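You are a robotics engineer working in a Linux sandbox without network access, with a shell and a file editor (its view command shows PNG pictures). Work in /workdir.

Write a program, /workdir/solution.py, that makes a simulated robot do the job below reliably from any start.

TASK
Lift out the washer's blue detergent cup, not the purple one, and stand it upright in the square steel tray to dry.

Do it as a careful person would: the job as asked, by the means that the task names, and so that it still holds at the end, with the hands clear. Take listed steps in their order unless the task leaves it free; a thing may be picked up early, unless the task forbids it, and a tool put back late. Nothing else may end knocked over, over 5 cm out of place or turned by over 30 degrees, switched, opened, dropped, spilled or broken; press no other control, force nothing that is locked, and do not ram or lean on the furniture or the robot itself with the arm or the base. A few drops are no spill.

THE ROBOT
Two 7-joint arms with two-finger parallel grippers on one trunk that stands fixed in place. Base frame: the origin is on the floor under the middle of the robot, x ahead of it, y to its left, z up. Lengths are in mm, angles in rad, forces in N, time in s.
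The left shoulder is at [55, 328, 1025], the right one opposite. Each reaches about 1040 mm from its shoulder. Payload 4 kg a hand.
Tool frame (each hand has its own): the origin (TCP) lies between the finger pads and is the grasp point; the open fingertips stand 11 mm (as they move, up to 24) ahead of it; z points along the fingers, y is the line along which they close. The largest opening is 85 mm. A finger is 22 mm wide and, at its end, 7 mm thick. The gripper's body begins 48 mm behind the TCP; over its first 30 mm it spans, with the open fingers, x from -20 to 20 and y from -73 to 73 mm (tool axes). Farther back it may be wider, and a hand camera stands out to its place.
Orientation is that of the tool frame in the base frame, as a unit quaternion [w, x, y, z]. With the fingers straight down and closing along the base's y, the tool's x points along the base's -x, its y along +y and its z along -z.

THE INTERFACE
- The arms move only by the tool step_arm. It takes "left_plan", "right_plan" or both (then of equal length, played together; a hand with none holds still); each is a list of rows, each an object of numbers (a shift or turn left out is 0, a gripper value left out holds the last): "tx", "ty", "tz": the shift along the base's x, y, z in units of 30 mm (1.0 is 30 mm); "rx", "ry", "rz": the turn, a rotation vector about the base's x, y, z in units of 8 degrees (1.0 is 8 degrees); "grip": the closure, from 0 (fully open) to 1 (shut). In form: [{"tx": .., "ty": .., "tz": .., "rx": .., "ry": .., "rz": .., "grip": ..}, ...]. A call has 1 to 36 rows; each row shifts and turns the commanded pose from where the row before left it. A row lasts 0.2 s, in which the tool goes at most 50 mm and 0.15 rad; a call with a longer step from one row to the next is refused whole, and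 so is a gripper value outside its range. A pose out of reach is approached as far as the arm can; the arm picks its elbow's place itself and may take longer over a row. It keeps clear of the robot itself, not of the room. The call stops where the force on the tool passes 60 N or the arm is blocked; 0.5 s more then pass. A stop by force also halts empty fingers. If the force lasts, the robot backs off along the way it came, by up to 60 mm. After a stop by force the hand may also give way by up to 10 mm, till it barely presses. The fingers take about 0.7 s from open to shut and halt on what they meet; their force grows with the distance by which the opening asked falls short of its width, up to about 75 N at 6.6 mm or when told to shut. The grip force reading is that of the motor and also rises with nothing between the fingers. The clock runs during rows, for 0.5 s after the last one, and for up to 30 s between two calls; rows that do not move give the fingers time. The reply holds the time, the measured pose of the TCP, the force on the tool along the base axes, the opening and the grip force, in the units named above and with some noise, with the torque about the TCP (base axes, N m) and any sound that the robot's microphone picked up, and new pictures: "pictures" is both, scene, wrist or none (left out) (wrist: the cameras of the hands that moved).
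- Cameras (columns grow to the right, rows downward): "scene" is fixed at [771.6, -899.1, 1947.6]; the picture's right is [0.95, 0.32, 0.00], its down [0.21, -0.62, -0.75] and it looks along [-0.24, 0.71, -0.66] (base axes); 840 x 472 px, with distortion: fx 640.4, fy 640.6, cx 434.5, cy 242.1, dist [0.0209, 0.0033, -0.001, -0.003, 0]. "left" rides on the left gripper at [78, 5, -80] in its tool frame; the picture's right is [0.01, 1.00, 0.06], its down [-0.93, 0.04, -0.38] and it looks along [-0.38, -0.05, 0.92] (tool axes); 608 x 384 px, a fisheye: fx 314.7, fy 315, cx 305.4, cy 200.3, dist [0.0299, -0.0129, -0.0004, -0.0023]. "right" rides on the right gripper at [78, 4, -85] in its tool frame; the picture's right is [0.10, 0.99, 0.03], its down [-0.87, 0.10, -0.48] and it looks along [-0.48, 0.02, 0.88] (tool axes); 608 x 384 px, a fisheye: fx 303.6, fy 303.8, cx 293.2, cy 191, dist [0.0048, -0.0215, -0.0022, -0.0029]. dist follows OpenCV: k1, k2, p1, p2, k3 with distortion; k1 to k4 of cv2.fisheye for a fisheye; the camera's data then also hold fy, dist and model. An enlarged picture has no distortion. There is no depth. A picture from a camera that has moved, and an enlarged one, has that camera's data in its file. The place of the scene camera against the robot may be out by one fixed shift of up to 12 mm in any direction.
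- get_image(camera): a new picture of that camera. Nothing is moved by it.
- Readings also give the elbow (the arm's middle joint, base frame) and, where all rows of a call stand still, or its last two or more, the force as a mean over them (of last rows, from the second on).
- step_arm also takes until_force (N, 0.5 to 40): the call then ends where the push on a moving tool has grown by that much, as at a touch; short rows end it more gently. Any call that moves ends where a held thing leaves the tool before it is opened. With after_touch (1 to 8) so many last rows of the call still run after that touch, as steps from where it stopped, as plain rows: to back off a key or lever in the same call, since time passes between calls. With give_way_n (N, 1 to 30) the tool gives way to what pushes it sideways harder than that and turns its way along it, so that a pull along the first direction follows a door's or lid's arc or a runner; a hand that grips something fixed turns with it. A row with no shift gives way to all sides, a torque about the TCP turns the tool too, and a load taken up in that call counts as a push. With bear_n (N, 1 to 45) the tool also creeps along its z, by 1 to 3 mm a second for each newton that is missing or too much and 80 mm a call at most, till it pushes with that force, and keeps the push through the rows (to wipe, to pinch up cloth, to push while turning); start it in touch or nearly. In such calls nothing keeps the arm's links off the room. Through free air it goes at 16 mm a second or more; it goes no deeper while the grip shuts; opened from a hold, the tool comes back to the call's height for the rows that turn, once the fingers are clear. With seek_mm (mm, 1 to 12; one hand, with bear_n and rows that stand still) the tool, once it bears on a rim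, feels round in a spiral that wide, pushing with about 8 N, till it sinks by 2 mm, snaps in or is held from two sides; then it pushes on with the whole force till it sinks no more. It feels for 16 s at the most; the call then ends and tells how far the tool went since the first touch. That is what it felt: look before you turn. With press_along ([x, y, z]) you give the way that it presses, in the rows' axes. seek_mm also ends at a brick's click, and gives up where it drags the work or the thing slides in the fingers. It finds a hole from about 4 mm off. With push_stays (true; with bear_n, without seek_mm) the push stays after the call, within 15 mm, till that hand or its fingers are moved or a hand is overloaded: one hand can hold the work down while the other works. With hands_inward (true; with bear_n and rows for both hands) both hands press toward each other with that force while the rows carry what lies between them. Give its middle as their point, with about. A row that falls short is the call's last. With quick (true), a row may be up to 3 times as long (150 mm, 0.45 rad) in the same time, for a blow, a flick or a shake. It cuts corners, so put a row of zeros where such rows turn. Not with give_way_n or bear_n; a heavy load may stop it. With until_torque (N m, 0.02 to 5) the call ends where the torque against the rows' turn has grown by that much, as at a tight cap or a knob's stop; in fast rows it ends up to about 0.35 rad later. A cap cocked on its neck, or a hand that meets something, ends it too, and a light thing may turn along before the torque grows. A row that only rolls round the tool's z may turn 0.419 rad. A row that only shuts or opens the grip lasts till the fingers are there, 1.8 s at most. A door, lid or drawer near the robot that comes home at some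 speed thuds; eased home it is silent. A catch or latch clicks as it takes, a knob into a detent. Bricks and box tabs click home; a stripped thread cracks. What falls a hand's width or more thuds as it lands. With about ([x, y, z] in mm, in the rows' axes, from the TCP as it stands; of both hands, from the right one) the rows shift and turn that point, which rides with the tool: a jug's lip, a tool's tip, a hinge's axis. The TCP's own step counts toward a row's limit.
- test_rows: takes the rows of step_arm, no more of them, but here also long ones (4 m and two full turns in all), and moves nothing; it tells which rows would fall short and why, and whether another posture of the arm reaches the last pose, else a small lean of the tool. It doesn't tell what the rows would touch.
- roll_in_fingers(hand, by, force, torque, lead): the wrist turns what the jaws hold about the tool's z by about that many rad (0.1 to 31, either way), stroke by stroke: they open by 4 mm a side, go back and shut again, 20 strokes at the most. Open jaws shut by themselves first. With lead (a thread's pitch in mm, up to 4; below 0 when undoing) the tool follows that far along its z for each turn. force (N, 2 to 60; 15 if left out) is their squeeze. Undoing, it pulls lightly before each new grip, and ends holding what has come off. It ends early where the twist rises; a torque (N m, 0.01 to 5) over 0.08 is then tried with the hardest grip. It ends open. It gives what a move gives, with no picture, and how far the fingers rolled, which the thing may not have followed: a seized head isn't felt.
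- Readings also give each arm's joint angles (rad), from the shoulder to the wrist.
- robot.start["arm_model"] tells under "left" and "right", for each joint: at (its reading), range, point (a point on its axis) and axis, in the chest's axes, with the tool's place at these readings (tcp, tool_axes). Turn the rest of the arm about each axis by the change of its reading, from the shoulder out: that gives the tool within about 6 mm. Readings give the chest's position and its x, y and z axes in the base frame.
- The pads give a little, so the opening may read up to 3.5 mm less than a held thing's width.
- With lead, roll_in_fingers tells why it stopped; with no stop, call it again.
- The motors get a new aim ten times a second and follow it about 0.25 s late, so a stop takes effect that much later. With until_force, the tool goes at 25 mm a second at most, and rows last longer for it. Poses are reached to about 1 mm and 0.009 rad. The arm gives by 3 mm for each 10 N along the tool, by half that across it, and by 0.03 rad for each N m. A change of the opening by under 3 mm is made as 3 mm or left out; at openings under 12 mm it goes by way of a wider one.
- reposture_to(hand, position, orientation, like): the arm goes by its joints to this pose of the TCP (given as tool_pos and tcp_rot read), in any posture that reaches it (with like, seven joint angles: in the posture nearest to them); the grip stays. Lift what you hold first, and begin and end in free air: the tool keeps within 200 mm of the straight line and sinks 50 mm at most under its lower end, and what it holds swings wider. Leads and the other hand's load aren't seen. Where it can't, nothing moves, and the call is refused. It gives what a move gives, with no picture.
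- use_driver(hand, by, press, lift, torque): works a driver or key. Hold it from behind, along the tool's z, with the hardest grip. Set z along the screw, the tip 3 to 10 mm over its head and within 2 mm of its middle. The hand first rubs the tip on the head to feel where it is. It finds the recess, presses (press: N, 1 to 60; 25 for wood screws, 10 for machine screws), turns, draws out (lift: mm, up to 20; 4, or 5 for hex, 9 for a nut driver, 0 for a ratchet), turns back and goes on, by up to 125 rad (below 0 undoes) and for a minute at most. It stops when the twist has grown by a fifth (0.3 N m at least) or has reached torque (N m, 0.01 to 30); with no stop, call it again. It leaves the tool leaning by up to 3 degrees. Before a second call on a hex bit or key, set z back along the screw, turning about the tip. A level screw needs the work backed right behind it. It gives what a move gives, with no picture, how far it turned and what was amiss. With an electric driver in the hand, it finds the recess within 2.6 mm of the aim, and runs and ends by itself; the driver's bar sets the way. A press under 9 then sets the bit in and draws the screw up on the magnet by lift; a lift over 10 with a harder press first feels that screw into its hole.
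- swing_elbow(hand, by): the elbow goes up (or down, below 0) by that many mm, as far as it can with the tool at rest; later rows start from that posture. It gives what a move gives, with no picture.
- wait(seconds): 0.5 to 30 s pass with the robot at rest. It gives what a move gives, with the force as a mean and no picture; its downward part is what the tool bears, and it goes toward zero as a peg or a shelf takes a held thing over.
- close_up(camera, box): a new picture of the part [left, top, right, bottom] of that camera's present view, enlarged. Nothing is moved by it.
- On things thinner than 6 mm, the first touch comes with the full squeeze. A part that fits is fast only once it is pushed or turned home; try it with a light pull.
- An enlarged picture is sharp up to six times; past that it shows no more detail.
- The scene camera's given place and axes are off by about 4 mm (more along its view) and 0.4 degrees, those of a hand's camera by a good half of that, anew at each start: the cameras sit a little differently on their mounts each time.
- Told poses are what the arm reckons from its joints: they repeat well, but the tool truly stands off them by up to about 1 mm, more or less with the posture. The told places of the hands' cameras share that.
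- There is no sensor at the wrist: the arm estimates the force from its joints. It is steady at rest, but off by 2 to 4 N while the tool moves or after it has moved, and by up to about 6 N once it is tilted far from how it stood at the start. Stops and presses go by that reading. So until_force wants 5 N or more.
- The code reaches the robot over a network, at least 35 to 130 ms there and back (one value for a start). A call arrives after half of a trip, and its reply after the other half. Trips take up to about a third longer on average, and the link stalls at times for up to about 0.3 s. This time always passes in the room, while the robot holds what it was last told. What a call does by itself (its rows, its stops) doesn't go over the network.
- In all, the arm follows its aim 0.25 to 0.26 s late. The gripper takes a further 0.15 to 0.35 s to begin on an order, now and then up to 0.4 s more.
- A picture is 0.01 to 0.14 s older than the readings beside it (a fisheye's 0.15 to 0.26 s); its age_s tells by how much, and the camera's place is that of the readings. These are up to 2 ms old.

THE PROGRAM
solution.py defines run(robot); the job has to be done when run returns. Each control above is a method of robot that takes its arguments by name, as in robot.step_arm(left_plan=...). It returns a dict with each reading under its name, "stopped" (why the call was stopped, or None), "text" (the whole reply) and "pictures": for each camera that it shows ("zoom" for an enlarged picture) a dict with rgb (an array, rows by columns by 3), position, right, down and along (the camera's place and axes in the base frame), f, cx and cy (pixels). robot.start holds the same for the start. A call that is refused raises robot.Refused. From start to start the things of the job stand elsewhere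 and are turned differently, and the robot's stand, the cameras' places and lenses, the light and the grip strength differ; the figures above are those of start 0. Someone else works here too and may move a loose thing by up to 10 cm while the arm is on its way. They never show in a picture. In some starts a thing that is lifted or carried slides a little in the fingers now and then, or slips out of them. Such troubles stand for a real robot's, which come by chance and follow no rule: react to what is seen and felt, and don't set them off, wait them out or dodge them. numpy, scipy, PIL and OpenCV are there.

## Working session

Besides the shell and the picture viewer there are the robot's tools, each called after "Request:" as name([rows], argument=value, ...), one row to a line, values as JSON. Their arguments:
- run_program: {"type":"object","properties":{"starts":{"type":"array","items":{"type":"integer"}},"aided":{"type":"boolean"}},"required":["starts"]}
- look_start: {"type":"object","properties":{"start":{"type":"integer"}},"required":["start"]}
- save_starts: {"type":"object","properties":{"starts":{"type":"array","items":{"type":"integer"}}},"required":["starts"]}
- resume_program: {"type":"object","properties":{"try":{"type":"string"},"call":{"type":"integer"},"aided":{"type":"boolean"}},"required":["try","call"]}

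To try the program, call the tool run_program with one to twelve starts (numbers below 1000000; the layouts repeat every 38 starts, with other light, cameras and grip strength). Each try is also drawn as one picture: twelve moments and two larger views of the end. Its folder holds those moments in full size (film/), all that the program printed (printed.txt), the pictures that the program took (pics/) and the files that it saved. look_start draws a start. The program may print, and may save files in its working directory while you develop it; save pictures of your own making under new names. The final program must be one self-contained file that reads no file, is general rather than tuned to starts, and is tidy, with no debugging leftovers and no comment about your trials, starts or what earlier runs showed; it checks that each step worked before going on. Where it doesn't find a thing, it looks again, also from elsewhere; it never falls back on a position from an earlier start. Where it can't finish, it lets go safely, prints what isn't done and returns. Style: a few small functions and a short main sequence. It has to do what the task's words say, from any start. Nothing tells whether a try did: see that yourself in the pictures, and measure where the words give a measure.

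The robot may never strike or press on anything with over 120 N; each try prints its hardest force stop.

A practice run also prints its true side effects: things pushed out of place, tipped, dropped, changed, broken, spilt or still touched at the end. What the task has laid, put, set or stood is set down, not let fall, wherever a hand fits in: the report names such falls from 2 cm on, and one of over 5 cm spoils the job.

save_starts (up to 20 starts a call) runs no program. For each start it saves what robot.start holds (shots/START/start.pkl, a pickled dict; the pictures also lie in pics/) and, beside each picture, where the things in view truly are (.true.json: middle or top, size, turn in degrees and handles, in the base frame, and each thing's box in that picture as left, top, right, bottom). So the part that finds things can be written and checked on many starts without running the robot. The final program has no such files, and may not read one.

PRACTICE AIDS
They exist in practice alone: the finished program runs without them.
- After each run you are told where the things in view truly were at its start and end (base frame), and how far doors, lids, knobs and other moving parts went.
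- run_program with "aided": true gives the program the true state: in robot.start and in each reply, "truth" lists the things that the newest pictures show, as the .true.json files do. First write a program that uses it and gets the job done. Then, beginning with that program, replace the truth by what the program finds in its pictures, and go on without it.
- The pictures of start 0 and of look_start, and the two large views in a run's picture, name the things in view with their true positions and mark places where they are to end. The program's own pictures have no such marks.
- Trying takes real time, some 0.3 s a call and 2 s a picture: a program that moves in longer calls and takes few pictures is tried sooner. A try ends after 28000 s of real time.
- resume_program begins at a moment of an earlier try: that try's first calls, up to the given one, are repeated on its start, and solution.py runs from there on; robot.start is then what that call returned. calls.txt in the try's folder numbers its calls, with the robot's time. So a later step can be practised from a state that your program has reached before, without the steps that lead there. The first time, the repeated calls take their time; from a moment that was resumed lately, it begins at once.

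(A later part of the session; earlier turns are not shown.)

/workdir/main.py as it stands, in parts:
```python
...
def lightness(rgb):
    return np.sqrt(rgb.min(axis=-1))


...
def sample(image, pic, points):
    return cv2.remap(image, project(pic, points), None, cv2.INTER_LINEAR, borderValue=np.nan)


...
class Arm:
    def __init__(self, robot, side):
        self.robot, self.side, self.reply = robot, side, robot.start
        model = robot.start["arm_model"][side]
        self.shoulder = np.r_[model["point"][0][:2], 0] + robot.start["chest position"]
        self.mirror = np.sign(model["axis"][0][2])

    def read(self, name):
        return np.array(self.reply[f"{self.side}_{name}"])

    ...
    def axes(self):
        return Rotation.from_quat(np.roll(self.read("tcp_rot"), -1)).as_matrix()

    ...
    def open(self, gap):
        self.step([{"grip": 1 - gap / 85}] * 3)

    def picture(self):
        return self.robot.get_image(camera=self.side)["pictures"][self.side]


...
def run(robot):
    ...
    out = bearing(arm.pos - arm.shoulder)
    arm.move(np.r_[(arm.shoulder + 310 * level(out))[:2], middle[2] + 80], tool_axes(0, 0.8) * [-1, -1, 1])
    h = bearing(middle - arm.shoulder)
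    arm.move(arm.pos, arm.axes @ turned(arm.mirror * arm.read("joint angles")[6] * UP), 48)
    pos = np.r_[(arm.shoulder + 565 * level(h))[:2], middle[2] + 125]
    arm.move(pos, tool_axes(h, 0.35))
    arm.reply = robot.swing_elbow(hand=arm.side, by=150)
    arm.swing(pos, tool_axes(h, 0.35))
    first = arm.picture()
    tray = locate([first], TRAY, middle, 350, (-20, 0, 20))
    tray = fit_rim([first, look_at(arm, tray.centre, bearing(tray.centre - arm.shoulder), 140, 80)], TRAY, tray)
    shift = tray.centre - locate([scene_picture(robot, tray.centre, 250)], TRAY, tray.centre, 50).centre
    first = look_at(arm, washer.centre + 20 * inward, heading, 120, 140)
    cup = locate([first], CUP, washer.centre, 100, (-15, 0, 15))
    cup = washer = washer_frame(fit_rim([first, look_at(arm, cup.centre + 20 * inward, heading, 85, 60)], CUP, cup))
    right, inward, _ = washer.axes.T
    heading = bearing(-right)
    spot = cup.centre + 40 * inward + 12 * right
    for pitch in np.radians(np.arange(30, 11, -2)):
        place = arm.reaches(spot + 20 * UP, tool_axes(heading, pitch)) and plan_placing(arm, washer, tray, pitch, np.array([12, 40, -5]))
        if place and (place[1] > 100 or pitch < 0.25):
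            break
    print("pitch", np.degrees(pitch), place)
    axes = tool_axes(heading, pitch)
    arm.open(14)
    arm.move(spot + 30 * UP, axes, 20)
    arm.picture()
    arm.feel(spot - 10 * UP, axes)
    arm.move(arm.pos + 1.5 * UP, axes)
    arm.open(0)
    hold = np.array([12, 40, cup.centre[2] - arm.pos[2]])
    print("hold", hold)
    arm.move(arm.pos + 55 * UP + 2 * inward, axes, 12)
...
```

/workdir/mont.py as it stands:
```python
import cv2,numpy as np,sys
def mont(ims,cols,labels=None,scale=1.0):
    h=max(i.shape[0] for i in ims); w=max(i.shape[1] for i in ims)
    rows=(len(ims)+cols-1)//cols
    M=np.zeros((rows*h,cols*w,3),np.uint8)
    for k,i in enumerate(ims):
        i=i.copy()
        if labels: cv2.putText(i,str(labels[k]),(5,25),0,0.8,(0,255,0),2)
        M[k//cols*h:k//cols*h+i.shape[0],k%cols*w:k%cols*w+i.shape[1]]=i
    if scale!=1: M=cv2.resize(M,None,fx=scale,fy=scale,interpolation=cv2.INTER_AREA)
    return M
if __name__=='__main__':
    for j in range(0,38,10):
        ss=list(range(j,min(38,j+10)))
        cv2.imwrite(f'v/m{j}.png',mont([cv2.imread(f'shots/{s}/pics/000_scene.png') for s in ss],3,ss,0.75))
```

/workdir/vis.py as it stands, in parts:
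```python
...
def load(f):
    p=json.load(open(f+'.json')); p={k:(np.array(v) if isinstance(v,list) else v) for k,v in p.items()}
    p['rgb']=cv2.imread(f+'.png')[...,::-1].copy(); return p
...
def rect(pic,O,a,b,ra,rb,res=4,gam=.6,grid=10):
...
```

```bash
cd /workdir; cat runs/011_start16/log.txt | cut -c1-170
```

```text
1 close_up cup [ 796.   86. 1247.] y-146 t0 tray [ 930. -358. 1345.] y-104 t0
2 step t 5.3 [ 369.5 -335.3 1443.2] h0 p46 q [ 1.9  0.4  2.9  1.  -0.7  1.9 -2.6] F [1.7 0.9 2.4] gap 85.2 
3 step t 9.7 [ 370.2 -335.2 1442.4] h0 p46 q [ 2.5  0.3  3.   1.  -0.4  1.7 -0.2] F [ 1.5 -0.1  1.6] gap 85.2 
4 step t 12.0 [ 624.9 -340.8 1486.5] h-1 p20 q [ 2.4  0.   2.5  1.1 -0.2  0.9  0.1] F [ 4.  -0.4  2.5] gap 85.2 
5 swin t 12.9 [ 624.5 -340.9 1487.2] h-1 p20 q [ 2.4  0.   2.5  1.1 -0.2  0.9  0.1] F [3.4 0.2 2.3] gap 85.2 
6 repo t 20.0 [ 624.7 -341.3 1486.9] h-1 p20 q [ 0.1 -0.   0.1  1.1 -0.   0.8  0. ] F [ 2.9 -0.7  3.2] gap 85.2 
7 get_image cup [ 796.   86. 1247.] y-146 t0 tray [ 930. -358. 1345.] y-104 t0
     fit_rim tray 1 [ 949.7 -355.  1351.7] yaw 76.3 tilt 0.0 score 0.35 err [ 19.7   3.  -15.8] yaw 0.3 truetilt 0
     fit_rim tray 1 [ 931.  -361.5 1365.7] yaw 76.1 tilt 0.0 score 0.54 err [ 1.  -3.5 -1.8] yaw 0.1 truetilt 0
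     fit_rim tray 1 [ 905.5 -370.2 1385.7] yaw 76.3 tilt 0.0 score 0.32 err [-24.5 -12.2  18.2] yaw 0.3 truetilt 0
8 step t 24.1 [ 791.2 -355.1 1446.7] h-2 p24 q [ 0.   0.5  0.2  0.6 -0.1  1.   0.1] F [ 3.7 -1.7  3.3] gap 85.2 
9 get_image cup [ 796.   86. 1247.] y-146 t0 tray [ 930. -358. 1345.] y-104 t0
     fit_rim tray 2 [ 931.3 -361.4 1365.5] yaw 76.2 tilt 0.0 score 0.60 err [ 1.3 -3.4 -2. ] yaw 0.2 truetilt 0
10 close_up cup [ 796.   86. 1247.] y-146 t0 tray [ 930. -358. 1345.] y-104 t0
     fit_rim tray 1 [ 926.2 -352.8 1372.6] yaw 76.1 tilt 0.0 score 0.73 err [-3.8  5.2  5.1] yaw 0.1 truetilt 0
11 step t 28.5 [ 702.6   21.8 1415.3] h36 p24 q [ 0.4  0.4 -0.1  0.7 -0.2  0.9  0.2] F [2.6 3.  2.6] gap 85.2 
12 get_image cup [ 796.   86. 1247.] y-146 t0 tray [ 930. -358. 1345.] y-104 t0
     fit_rim  cup 1 [ 799.    84.5 1278.4] yaw 34.9 tilt 0.0 score 0.64 err [ 3.  -1.5 -1.6] yaw 0.9 truetilt 0
     fit_rim  cup 1 [ 799.    84.5 1278.4] yaw 34.9 tilt 0.0 score 0.64 err [ 3.  -1.5 -1.6] yaw 0.9 truetilt 0
     fit_rim  cup 1 [ 799.    84.5 1278.4] yaw 34.9 tilt 0.0 score 0.64 err [ 3.  -1.5 -1.6] yaw 0.9 truetilt 0
13 step t 30.4 [ 741.9   18.1 1337.9] h36 p24 q [ 0.3  0.4 -0.2  0.9 -0.2  0.6  0.3] F [1.2 0.8 2.4] gap 85.2 
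14 get_image cup [ 796.   86. 1247.] y-146 t0 tray [ 930. -358. 1345.] y-104 t0
     fit_rim  cup 2 [ 799.3   84.4 1277.3] yaw 34.6 tilt 0.0 score 0.63 err [ 3.3 -1.6 -2.7] yaw 0.6 truetilt 0
pitch 14.0 (np.float64(84.67246358364679), np.float64(84.10906013749019), np.float64(-0.297672280803708), array([ 894.5, -392.8, 1395.5]))
15 step t 33.5 [ 741.6   18.  1338.3] h36 p24 q [ 0.3  0.4 -0.2  0.9 -0.2  0.6  0.3] F [1.2 0.8 2.7] gap 13.7 
16 step t 35.1 [ 811.7   45.1 1307.6] h34 p14 q [ 0.3  0.6 -0.3  1.  -0.3  0.3  0.5] F [1.8 1.1 1.8] gap 13.7 
17 get_image cup [ 796.   86. 1247.] y-146 t0 tray [ 930. -358. 1345.] y-104 t0
18 step t 38.4 [ 811.6   45.3 1289.2] h34 p14 q [ 0.2  0.6 -0.3  1.  -0.3  0.2  0.5] F [1.6 1.  3. ] gap 13.7 STOP stopped in row 13 (right hand): the force on the tool c
19 step t 39.1 [ 811.7   45.3 1291.8] h34 p14 q [ 0.2  0.6 -0.3  1.  -0.3  0.3  0.5] F [1.4 0.9 3. ] gap 13.7 
20 step t 40.9 [ 811.7   45.2 1292.2] h35 p14 q [ 0.2  0.6 -0.3  1.  -0.3  0.3  0.5] F [1.3 1.4 3.7] gap 3.2 
hold [ 12.   40.  -14.9]
21 step t 43.2 [ 813.5   44.2 1346.7] h34 p14 q [ 0.3  0.6 -0.2  0.8 -0.3  0.4  0.4] F [1.4 1.4 2.8] gap 3.2 
22 step t 45.1 [ 813.3   44.2 1470.8] h35 p8 q [ 0.4  0.7 -0.1  0.3 -0.2  0.7  0.3] F [3.1 0.4 2.2] gap 2.9 
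23 get_image cup [ 804.   85. 1425.] y-146 t7 tray [ 930. -358. 1345.] y-104 t0
24 step t 50.7 [ 895.6 -393.2 1470.5] h-17 p7 q [ 0.1  0.7  0.5  0.3  0.1  0.7 -0.3] F [2.1 0.4 2.5] gap 2.9 
25 close_up cup [ 922. -361. 1426.] y163 t8 tray [ 930. -358. 1345.] y-104 t0
26 get_image cup [ 922. -360. 1427.] y163 t8 tray [ 930. -358. 1345.] y-104 t0
     fit_rim  cup 2 [ 922.3 -361.  1456.7] yaw -18.8 tilt 8.7 score 0.46 err [ 4.6 -3.6 -2.9] yaw -1.8 truetilt 8
     fit_rim tray 2 [ 931.1 -362.9 1366. ] yaw 76.4 tilt 0.0 score 0.26 err [ 1.1 -4.9 -1.5] yaw 0.4 truetilt 0
27 step t 58.6 [ 895.  -392.1 1405.1] h-17 p14 q [ 0.2  0.7  0.4  0.5  0.1  0.7 -0.3] F [0.7 1.4 4.9] gap 3.2 STOP stopped in row 33 (right hand): the force on the tool c
28 step t 60.2 [ 895.8 -392.6 1404.6] h-17 p14 q [ 0.2  0.7  0.4  0.5  0.1  0.7 -0.3] F [1.1 0.9 4. ] gap 20.0 
29 step t 61.5 [ 885.7 -390.5 1449.1] h-17 p12 q [ 0.1  0.7  0.4  0.3  0.   0.8 -0.3] F [2.6 0.4 4.8] gap 20.0 
30 step t 63.5 [ 885.9 -390.1 1450.2] h-17 p12 q [ 0.1  0.7  0.4  0.3  0.   0.8 -0.3] F [2.4 0.2 4.8] gap 85.2 
31 step t 64.8 [ 791.  -357.  1465.2] h-2 p24 q [ 0.   0.5  0.2  0.4 -0.2  1.1  0. ] F [ 3.6 -0.5  2.3] gap 85.2 
32 get_image cup [ 917. -358. 1359.] y163 t0 tray [ 930. -358. 1345.] y-104 t0
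33 close_up cup [ 917. -358. 1359.] y163 t0 tray [ 930. -358. 1345.] y-104 t0
     fit_rim tray 2 [ 930.8 -360.  1363.5] yaw 76.1 tilt 0.0 score 0.70 err [ 0.8 -2.  -4. ] yaw 0.1 truetilt 0
     fit_rim  cup 2 [ 917.2 -359.7 1389.1] yaw 162.6 tilt 0.0 score 0.72 err [ 0.2 -1.7 -2.9] yaw -0.4 truetilt 0
```

```bash
cd /workdir; grep -A1 -E "^(14|17|18|20) " runs/011_start23/log.txt | cut -c1-150; cat > t3.py <<'E'
from vis import *
import main,pickle,glob
from scipy.spatial.transform import Rotation as Rot
ims=[]
for d,s,side in (('runs/011_start16',16,'right'),('runs/011_start23',23,'left')):
    st=pickle.load(open(f'shots/{s}/start.pkl','rb'));p0=st['pictures'][side]
    R=Rot.from_quat(np.roll(st[side+'_tcp_rot'],-1)).as_matrix();T=np.array(st[side+'_tool_pos'])
    for f in sorted(glob.glob(d+f'/pics/*{side}.png'))[1:7]:
        p=dict(p0,rgb=load(f[:-4])['rgb'])
        ims.append(rect(p,T+11*R[:,0],R[:,1],-R[:,2],(-70,70),(-40,30),4,.7))
cv2.imwrite('v/a.png',mont(ims,3))
E
python3 t3.py
```

```text
14 get_image cup [ 470.  584. 1237.] y-91 t0 tray [ 773.  484. 1335.] y-24 t0
     fit_rim  cup 2 [ 469.   586.4 1268.4] yaw 89.7 tilt 0.0 score 0.60 err [-1.   2.4 -1.6] yaw 0.7 truetilt 0
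--
17 get_image cup [ 470.  584. 1237.] y-91 t0 tray [ 773.  484. 1335.] y-24 t0
18 step t 33.4 [ 509.6  574.7 1269.1] h90 p30 q [ 0.3  0.3  0.3  1.3  0.9  1.5 -1.5] F [ 1.8 -0.8  0.6] gap 13.6 STOP stopped in row 19 (left hand): t
19 step t 34.2 [ 509.8  573.6 1270.7] h90 p30 q [ 0.3  0.3  0.3  1.2  1.   1.5 -1.5] F [ 2.6 -1.5  0.4] gap 13.6 
20 step t 35.9 [ 509.1  574.1 1271.3] h90 p30 q [ 0.3  0.3  0.3  1.2  0.9  1.5 -1.5] F [3.2 1.1 3.9] gap 4.4 
hold [12.  40.  -2.9]
```

View /workdir/v/a.png

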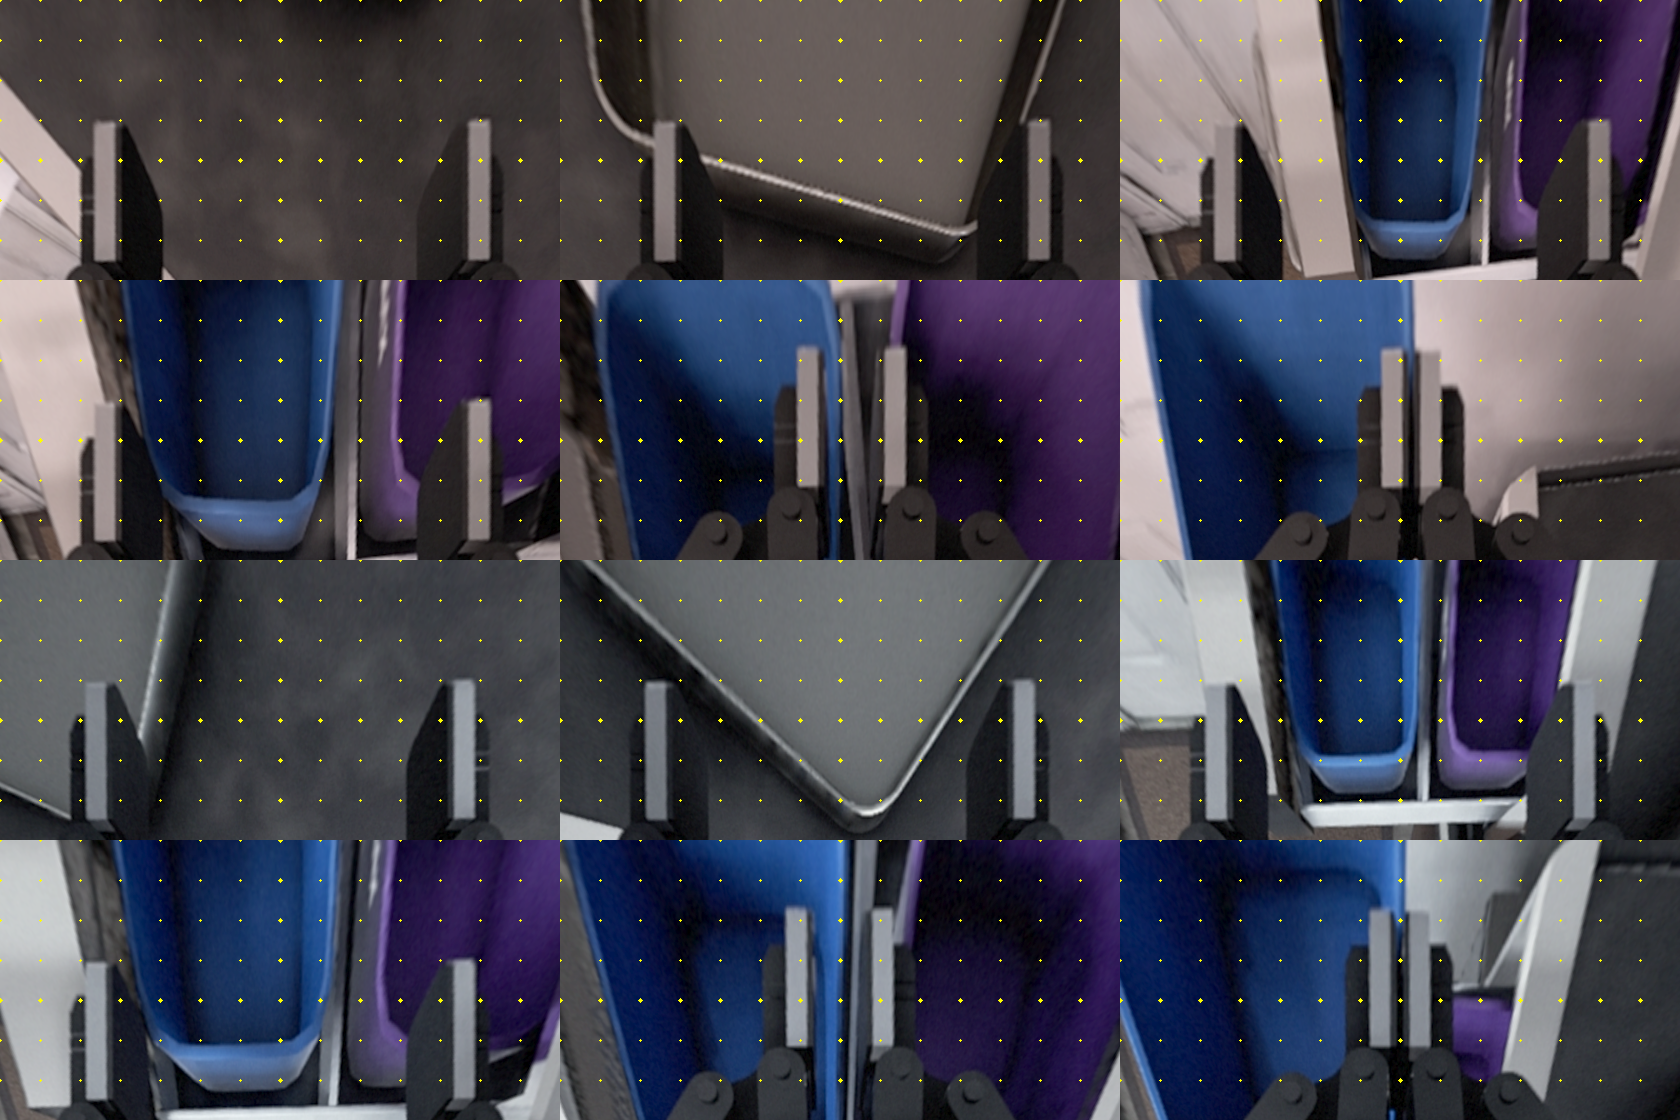

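```bash
cd /workdir; python3 - <<'E'
s=open('main.py').read()
s=s.replace('''        self.mirror = np.sign(model["axis"][0][2])
''','''        self.mirror = np.sign(model["axis"][0][2])
        self.squint = 0.0
''')
s=s.replace('''        return self.robot.get_image(camera=self.side)["pictures"][self.side]
''','''        pic = self.robot.get_image(camera=self.side)["pictures"][self.side]
        return {**pic, "position": pic["position"] - self.squint * self.axes[:, 1]}

    def calibrate(self):
        pic, offsets = self.picture(), np.arange(-8, 8, 0.2)
        light = lightness(pic["rgb"].astype(np.float32))

        def line(y):
            spots = np.stack(np.broadcast_arrays(11, y + offsets, np.arange(-20, -5)[:, None]), -1)
            return sample(light, pic, self.pos + spots @ self.axes.T).mean(axis=0)

        bands = [line(y - 2) + line(y + 2) - line(y - 3.4) - line(y + 3.4) for y in (-46.5, 46.5)]
        self.squint += offsets[np.argmax(bands, axis=1)].mean()
        print("squint", offsets[np.argmax(bands, axis=1)], np.max(bands, axis=1))
''')
s=s.replace("    first = arm.picture()\n","    arm.calibrate()\n    first = arm.picture()\n")
s=s.replace("spot = cup.centre + 40 * inward","spot = cup.centre + 39 * inward").replace("arm.open(14)","arm.open(13.5)")
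s=s.replace('print("pitch", np.degrees(pitch), place)','print("pitch", np.degrees(pitch).round(), place[1].round())')
open('main.py','w').write(s)
E
cat main.py dbg.py > solution.py
```

```text
(no output)
```

Request:
run_program(starts=[1,2,5,29,34,24,37,19], aided=true)

```text
start 1: the program ran to its end; ended at 60 s after 34 calls; force stops 0; side effects: none; picture: runs/012_start1/film.png
truly, at the start (base frame, mm): detergent cup middle [783.0, 163.0, 1248.0], turned -135.0 degrees; steel tray middle [853.0, -188.0, 1345.0], turned 24.0 degrees; washer program dial middle [547.0, -234.0, 1264.0], turned to 0.0 degrees (shut 0.0, open 280.0); dryer water drawer middle [418.0, -450.0, 1248.0], slid to 0.0 (shut 0.0, open 215.0); dryer door middle [214.0, -565.0, 899.0], turned to 0.0 degrees (shut 0.0, open 105.0); washer dispenser drawer middle [768.0, 182.0, 1248.0], slid to 210.2 (shut 0.0, open 215.0)
truly, at the end (base frame, mm): detergent cup middle [853.0, -190.0, 1360.0], turned -175.0 degrees; steel tray middle [853.0, -188.0, 1345.0], turned 24.0 degrees; washer program dial middle [547.0, -234.0, 1264.0], turned to 0.0 degrees (shut 0.0, open 280.0); softener cup middle [859.0, 88.0, 1248.0], turned -136.0 degrees; washer dispenser drawer middle [768.0, 183.0, 1248.0], slid to 210.7 (shut 0.0, open 215.0)
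truly, parts that move: washer program dial turns from 0 (shut) to 280 (open) degrees: 0 at the start, 0 to 0 on the way, 0 at the end; dryer water drawer slides from 0 (shut) to 215 (open) mm: 0 at the start, 0 to 0 on the way, 0 at the end; dryer door turns from 0 (shut) to 105 (open) degrees: 0 at the start, 0 to 0 on the way, 0 at the end; washer dispenser drawer slides from 0 (shut) to 215 (open) mm: 210.2 at the start, 210.2 to 210.7 on the way, 210.7 at the end; washer spin speed button slides from 0 (shut) to 2 (open) mm: -0 at the start, -0 to -0 on the way, -0 at the end; washer temperature button slides from 0 (shut) to 2 (open) mm: -0 at the start, -0 to -0 on the way, -0 at the end; washer door turns from 0 (shut) to 105 (open) degrees: 0 at the start, 0 to 0 on the way, 0 at the end
squint [5. 4.] [11.1 12.5]
pitch 24.0 155.0
hold [12.  40.  -6.2]

start 2: the program ran to its end; ended at 59 s after 34 calls; force stops 0; side effects: none; picture: runs/012_start2/film.png
truly, at the start (base frame, mm): detergent cup middle [757.0, 189.0, 1240.0], turned -128.0 degrees; steel tray middle [772.0, -372.0, 1338.0], turned 154.0 degrees; dryer water drawer middle [459.0, -467.0, 1241.0], slid to 0.0 (shut 0.0, open 215.0); washer program dial middle [558.0, -235.0, 1256.0], turned to 0.0 degrees (shut 0.0, open 280.0); washer start button middle [648.0, -131.0, 1227.0], slid to -0.0 (shut 0.0, open 2.0); dryer door middle [272.0, -608.0, 891.0], turned to 0.0 degrees (shut 0.0, open 105.0); washer dispenser drawer middle [728.0, 202.0, 1241.0], slid to 201.1 (shut 0.0, open 215.0); washer signal button middle [682.0, -86.0, 1227.0], slid to -0.0 (shut 0.0, open 2.0); washer spin speed button middle [709.0, -52.0, 1227.0], slid to -0.0 (shut 0.0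, open 2.0)
truly, at the end (base frame, mm): detergent cup middle [770.0, -373.0, 1352.0], turned -180.0 degrees; steel tray middle [772.0, -372.0, 1338.0], turned 154.0 degrees; washer program dial middle [558.0, -235.0, 1256.0], turned to 0.0 degrees (shut 0.0, open 280.0); dryer water drawer middle [459.0, -467.0, 1241.0], slid to 0.0 (shut 0.0, open 215.0); washer start button middle [648.0, -131.0, 1227.0], slid to -0.0 (shut 0.0, open 2.0); washer signal button middle [682.0, -86.0, 1227.0], slid to -0.0 (shut 0.0, open 2.0); washer dispenser drawer middle [728.0, 202.0, 1241.0], slid to 201.1 (shut 0.0, open 215.0); washer spin speed button middle [709.0, -52.0, 1227.0], slid to -0.0 (shut 0.0, open 2.0)
truly, parts that move: dryer water drawer slides from 0 (shut) to 215 (open) mm: 0 at the start, 0 to 0 on the way, 0 at the end; washer program dial turns from 0 (shut) to 280 (open) degrees: 0 at the start, 0 to 0 on the way, 0 at the end; washer start button slides from 0 (shut) to 2 (open) mm: -0 at the start, -0 to -0 on the way, -0 at the end; dryer door turns from 0 (shut) to 105 (open) degrees: 0 at the start, 0 to 0 on the way, 0 at the end; washer dispenser drawer slides from 0 (shut) to 215 (open) mm: 201.1 at the start, 201.1 to 201.1 on the way, 201.1 at the end; washer signal button slides from 0 (shut) to 2 (open) mm: -0 at the start, -0 to -0 on the way, -0 at the end; washer spin speed button slides from 0 (shut) to 2 (open) mm: -0 at the start, -0 to -0 on the way, -0 at the end; washer temperature button slides from 0 (shut) to 2 (open) mm: -0 at the start, -0 to -0 on the way, -0 at the end
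squint [-1.   1.6] [13.1 12.9]
pitch 24.0 189.0
hold [12.  40.  -0.4]

start 5: the program ran to its end; ended at 66 s after 37 calls; force stops 0; side effects: none; picture: runs/012_start5/film.png
truly, at the start (base frame, mm): detergent cup middle [776.0, 225.0, 1238.0], turned -126.0 degrees; steel tray middle [838.0, -325.0, 1336.0], turned 59.0 degrees; washer program dial middle [580.0, -188.0, 1254.0], turned to 0.0 degrees (shut 0.0, open 280.0); dryer water drawer middle [474.0, -416.0, 1239.0], slid to 0.0 (shut 0.0, open 215.0); washer signal button middle [709.0, -42.0, 1225.0], slid to -0.0 (shut 0.0, open 2.0); washer spin speed button middle [736.0, -9.0, 1225.0], slid to -0.0 (shut 0.0, open 2.0); washer temperature button middle [764.0, 24.0, 1225.0], slid to -0.0 (shut 0.0, open 2.0); washer door middle [731.0, -25.0, 889.0], turned to 0.0 degrees (shut 0.0, open 105.0); washer dispenser drawer middle [757.0, 249.0, 1239.0], slid to 209.7 (shut 0.0, open 215.0); washer power button middle [795.0, 59.0, 1225.0], slid to -0.0 (shut 0.0, open 2.0)
truly, at the end (base frame, mm): detergent cup middle [833.0, -329.0, 1350.0], turned -180.0 degrees; steel tray middle [838.0, -325.0, 1336.0], turned 59.0 degrees; washer program dial middle [580.0, -188.0, 1254.0], turned to 0.0 degrees (shut 0.0, open 280.0); dryer water drawer middle [474.0, -416.0, 1239.0], slid to 0.0 (shut 0.0, open 215.0); washer dispenser drawer middle [757.0, 249.0, 1239.0], slid to 209.7 (shut 0.0, open 215.0)
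truly, parts that move: washer program dial turns from 0 (shut) to 280 (open) degrees: 0 at the start, 0 to 0 on the way, 0 at the end; dryer water drawer slides from 0 (shut) to 215 (open) mm: 0 at the start, 0 to 0 on the way, 0 at the end; washer signal button slides from 0 (shut) to 2 (open) mm: -0 at the start, -0 to -0 on the way, -0 at the end; washer spin speed button slides from 0 (shut) to 2 (open) mm: -0 at the start, -0 to -0 on the way, -0 at the end; washer temperature button slides from 0 (shut) to 2 (open) mm: -0 at the start, -0 to -0 on the way, -0 at the end; washer door turns from 0 (shut) to 105 (open) degrees: 0 at the start, 0 to 0 on the way, 0 at the end; washer dispenser drawer slides from 0 (shut) to 215 (open) mm: 209.7 at the start, 209.7 to 209.7 on the way, 209.7 at the end; washer power button slides from 0 (shut) to 2 (open) mm: -0 at the start, -0 to -0 on the way, -0 at the end
squint [0.  2.4] [13.5 13.9]
pitch 16.0 155.0
hold [12.  40.  -9.7]

start 29: the program ran to its end; ended at 56 s after 34 calls; force stops 0; side effects: none; picture: runs/012_start29/film.png
truly, at the start (base frame, mm): detergent cup middle [765.0, 260.0, 1235.0], turned -128.0 degrees; steel tray middle [865.0, -32.0, 1333.0], turned -134.0 degrees; dryer water drawer middle [471.0, -388.0, 1235.0], slid to 0.0 (shut 0.0, open 215.0); washer program dial middle [570.0, -156.0, 1251.0], turned to 0.0 degrees (shut 0.0, open 280.0); dryer door middle [284.0, -529.0, 886.0], turned to 0.0 degrees (shut 0.0, open 105.0); washer dispenser drawer middle [742.0, 279.0, 1235.0], slid to 197.8 (shut 0.0, open 215.0)
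truly, at the end (base frame, mm): detergent cup middle [866.0, -33.0, 1347.0], turned -165.0 degrees; steel tray middle [865.0, -32.0, 1333.0], turned -134.0 degrees; washer program dial middle [570.0, -156.0, 1251.0], turned to 0.0 degrees (shut 0.0, open 280.0); softener cup middle [846.0, 197.0, 1235.0], turned -128.0 degrees; washer dispenser drawer middle [742.0, 279.0, 1235.0], slid to 197.8 (shut 0.0, open 215.0)
truly, parts that move: dryer water drawer slides from 0 (shut) to 215 (open) mm: 0 at the start, 0 to 0 on the way, 0 at the end; washer program dial turns from 0 (shut) to 280 (open) degrees: 0 at the start, 0 to 0 on the way, 0 at the end; dryer door turns from 0 (shut) to 105 (open) degrees: 0 at the start, 0 to 0 on the way, 0 at the end; washer dispenser drawer slides from 0 (shut) to 215 (open) mm: 197.8 at the start, 197.8 to 197.8 on the way, 197.8 at the end; washer power button slides from 0 (shut) to 2 (open) mm: -0 at the start, -0 to -0 on the way, -0 at the end
squint [0.4 0.2] [11.3 11.9]
pitch 16.0 155.0
hold [ 12.   40.  -14.4]

start 34: the program ran to its end; ended at 65 s after 34 calls; force stops 0; side effects: none; picture: runs/012_start34/film.png
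truly, at the start (base frame, mm): detergent cup middle [650.0, -450.0, 1251.0], turned -180.0 degrees; steel tray middle [606.0, -713.0, 1348.0], turned -102.0 degrees; washer program dial middle [216.0, -561.0, 1266.0], turned to 0.0 degrees (shut 0.0, open 280.0); washer dispenser drawer middle [663.0, -420.0, 1251.0], slid to 204.1 (shut 0.0, open 215.0); washer door middle [437.0, -571.0, 902.0], turned to 0.0 degrees (shut 0.0, open 105.0); softener cup middle [651.0, -552.0, 1251.0], turned -180.0 degrees
truly, at the end (base frame, mm): detergent cup middle [605.0, -713.0, 1363.0], turned 146.0 degrees; steel tray middle [606.0, -713.0, 1348.0], turned -102.0 degrees; softener cup middle [650.0, -552.0, 1251.0], turned -180.0 degrees; washer dispenser drawer middle [663.0, -420.0, 1251.0], slid to 204.1 (shut 0.0, open 215.0); washer program dial middle [216.0, -561.0, 1266.0], turned to 0.0 degrees (shut 0.0, open 280.0)
truly, parts that move: washer program dial turns from 0 (shut) to 280 (open) degrees: 0 at the start, 0 to 0 on the way, 0 at the end; washer dispenser drawer slides from 0 (shut) to 215 (open) mm: 204.1 at the start, 204.1 to 204.1 on the way, 204.1 at the end; washer door turns from 0 (shut) to 105 (open) degrees: 0 at the start, 0 to 0 on the way, 0 at the end; washer power button slides from 0 (shut) to 2 (open) mm: -0 at the start, -0 to -0 on the way, -0 at the end; washer temperature button slides from 0 (shut) to 2 (open) mm: -0 at the start, -0 to -0 on the way, -0 at the end
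squint [2.4 5.4] [12.  12.7]
pitch 30.0 200.0
hold [12.  40.  -0.6]

start 24: the simulator could not run this start; take another

start 37: the program ran to its end; ended at 57 s after 34 calls; force stops 0; side effects: none; picture: runs/012_start37/film.png
truly, at the start (base frame, mm): detergent cup middle [759.0, 245.0, 1251.0], turned -129.0 degrees; steel tray middle [900.0, -134.0, 1348.0], turned 84.0 degrees; dryer door middle [267.0, -537.0, 902.0], turned to 0.0 degrees (shut 0.0, open 105.0); washer dispenser drawer middle [736.0, 264.0, 1251.0], slid to 195.0 (shut 0.0, open 215.0)
truly, at the end (base frame, mm): detergent cup middle [902.0, -133.0, 1363.0], turned -172.0 degrees; steel tray middle [900.0, -134.0, 1348.0], turned 84.0 degrees; washer dispenser drawer middle [736.0, 264.0, 1251.0], slid to 195.0 (shut 0.0, open 215.0); softener cup middle [838.0, 180.0, 1251.0], turned -129.0 degrees
truly, parts that move: dryer door turns from 0 (shut) to 105 (open) degrees: 0 at the start, 0 to 0 on the way, 0 at the end; washer dispenser drawer slides from 0 (shut) to 215 (open) mm: 195 at the start, 195 to 195 on the way, 195 at the end; washer program dial turns from 0 (shut) to 280 (open) degrees: 0 at the start, 0 to 0 on the way, 0 at the end; washer power button slides from 0 (shut) to 2 (open) mm: -0 at the start, -0 to -0 on the way, -0 at the end; washer temperature button slides from 0 (shut) to 2 (open) mm: -0 at the start, -0 to -0 on the way, -0 at the end; washer door turns from 0 (shut) to 105 (open) degrees: 0 at the start, 0 to 0 on the way, 0 at the end
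squint [-0.8  1.6] [13.6 14.6]
pitch 18.0 112.0
hold [12.  40.  -2.9]

start 19: the simulator could not run this start; take another
```

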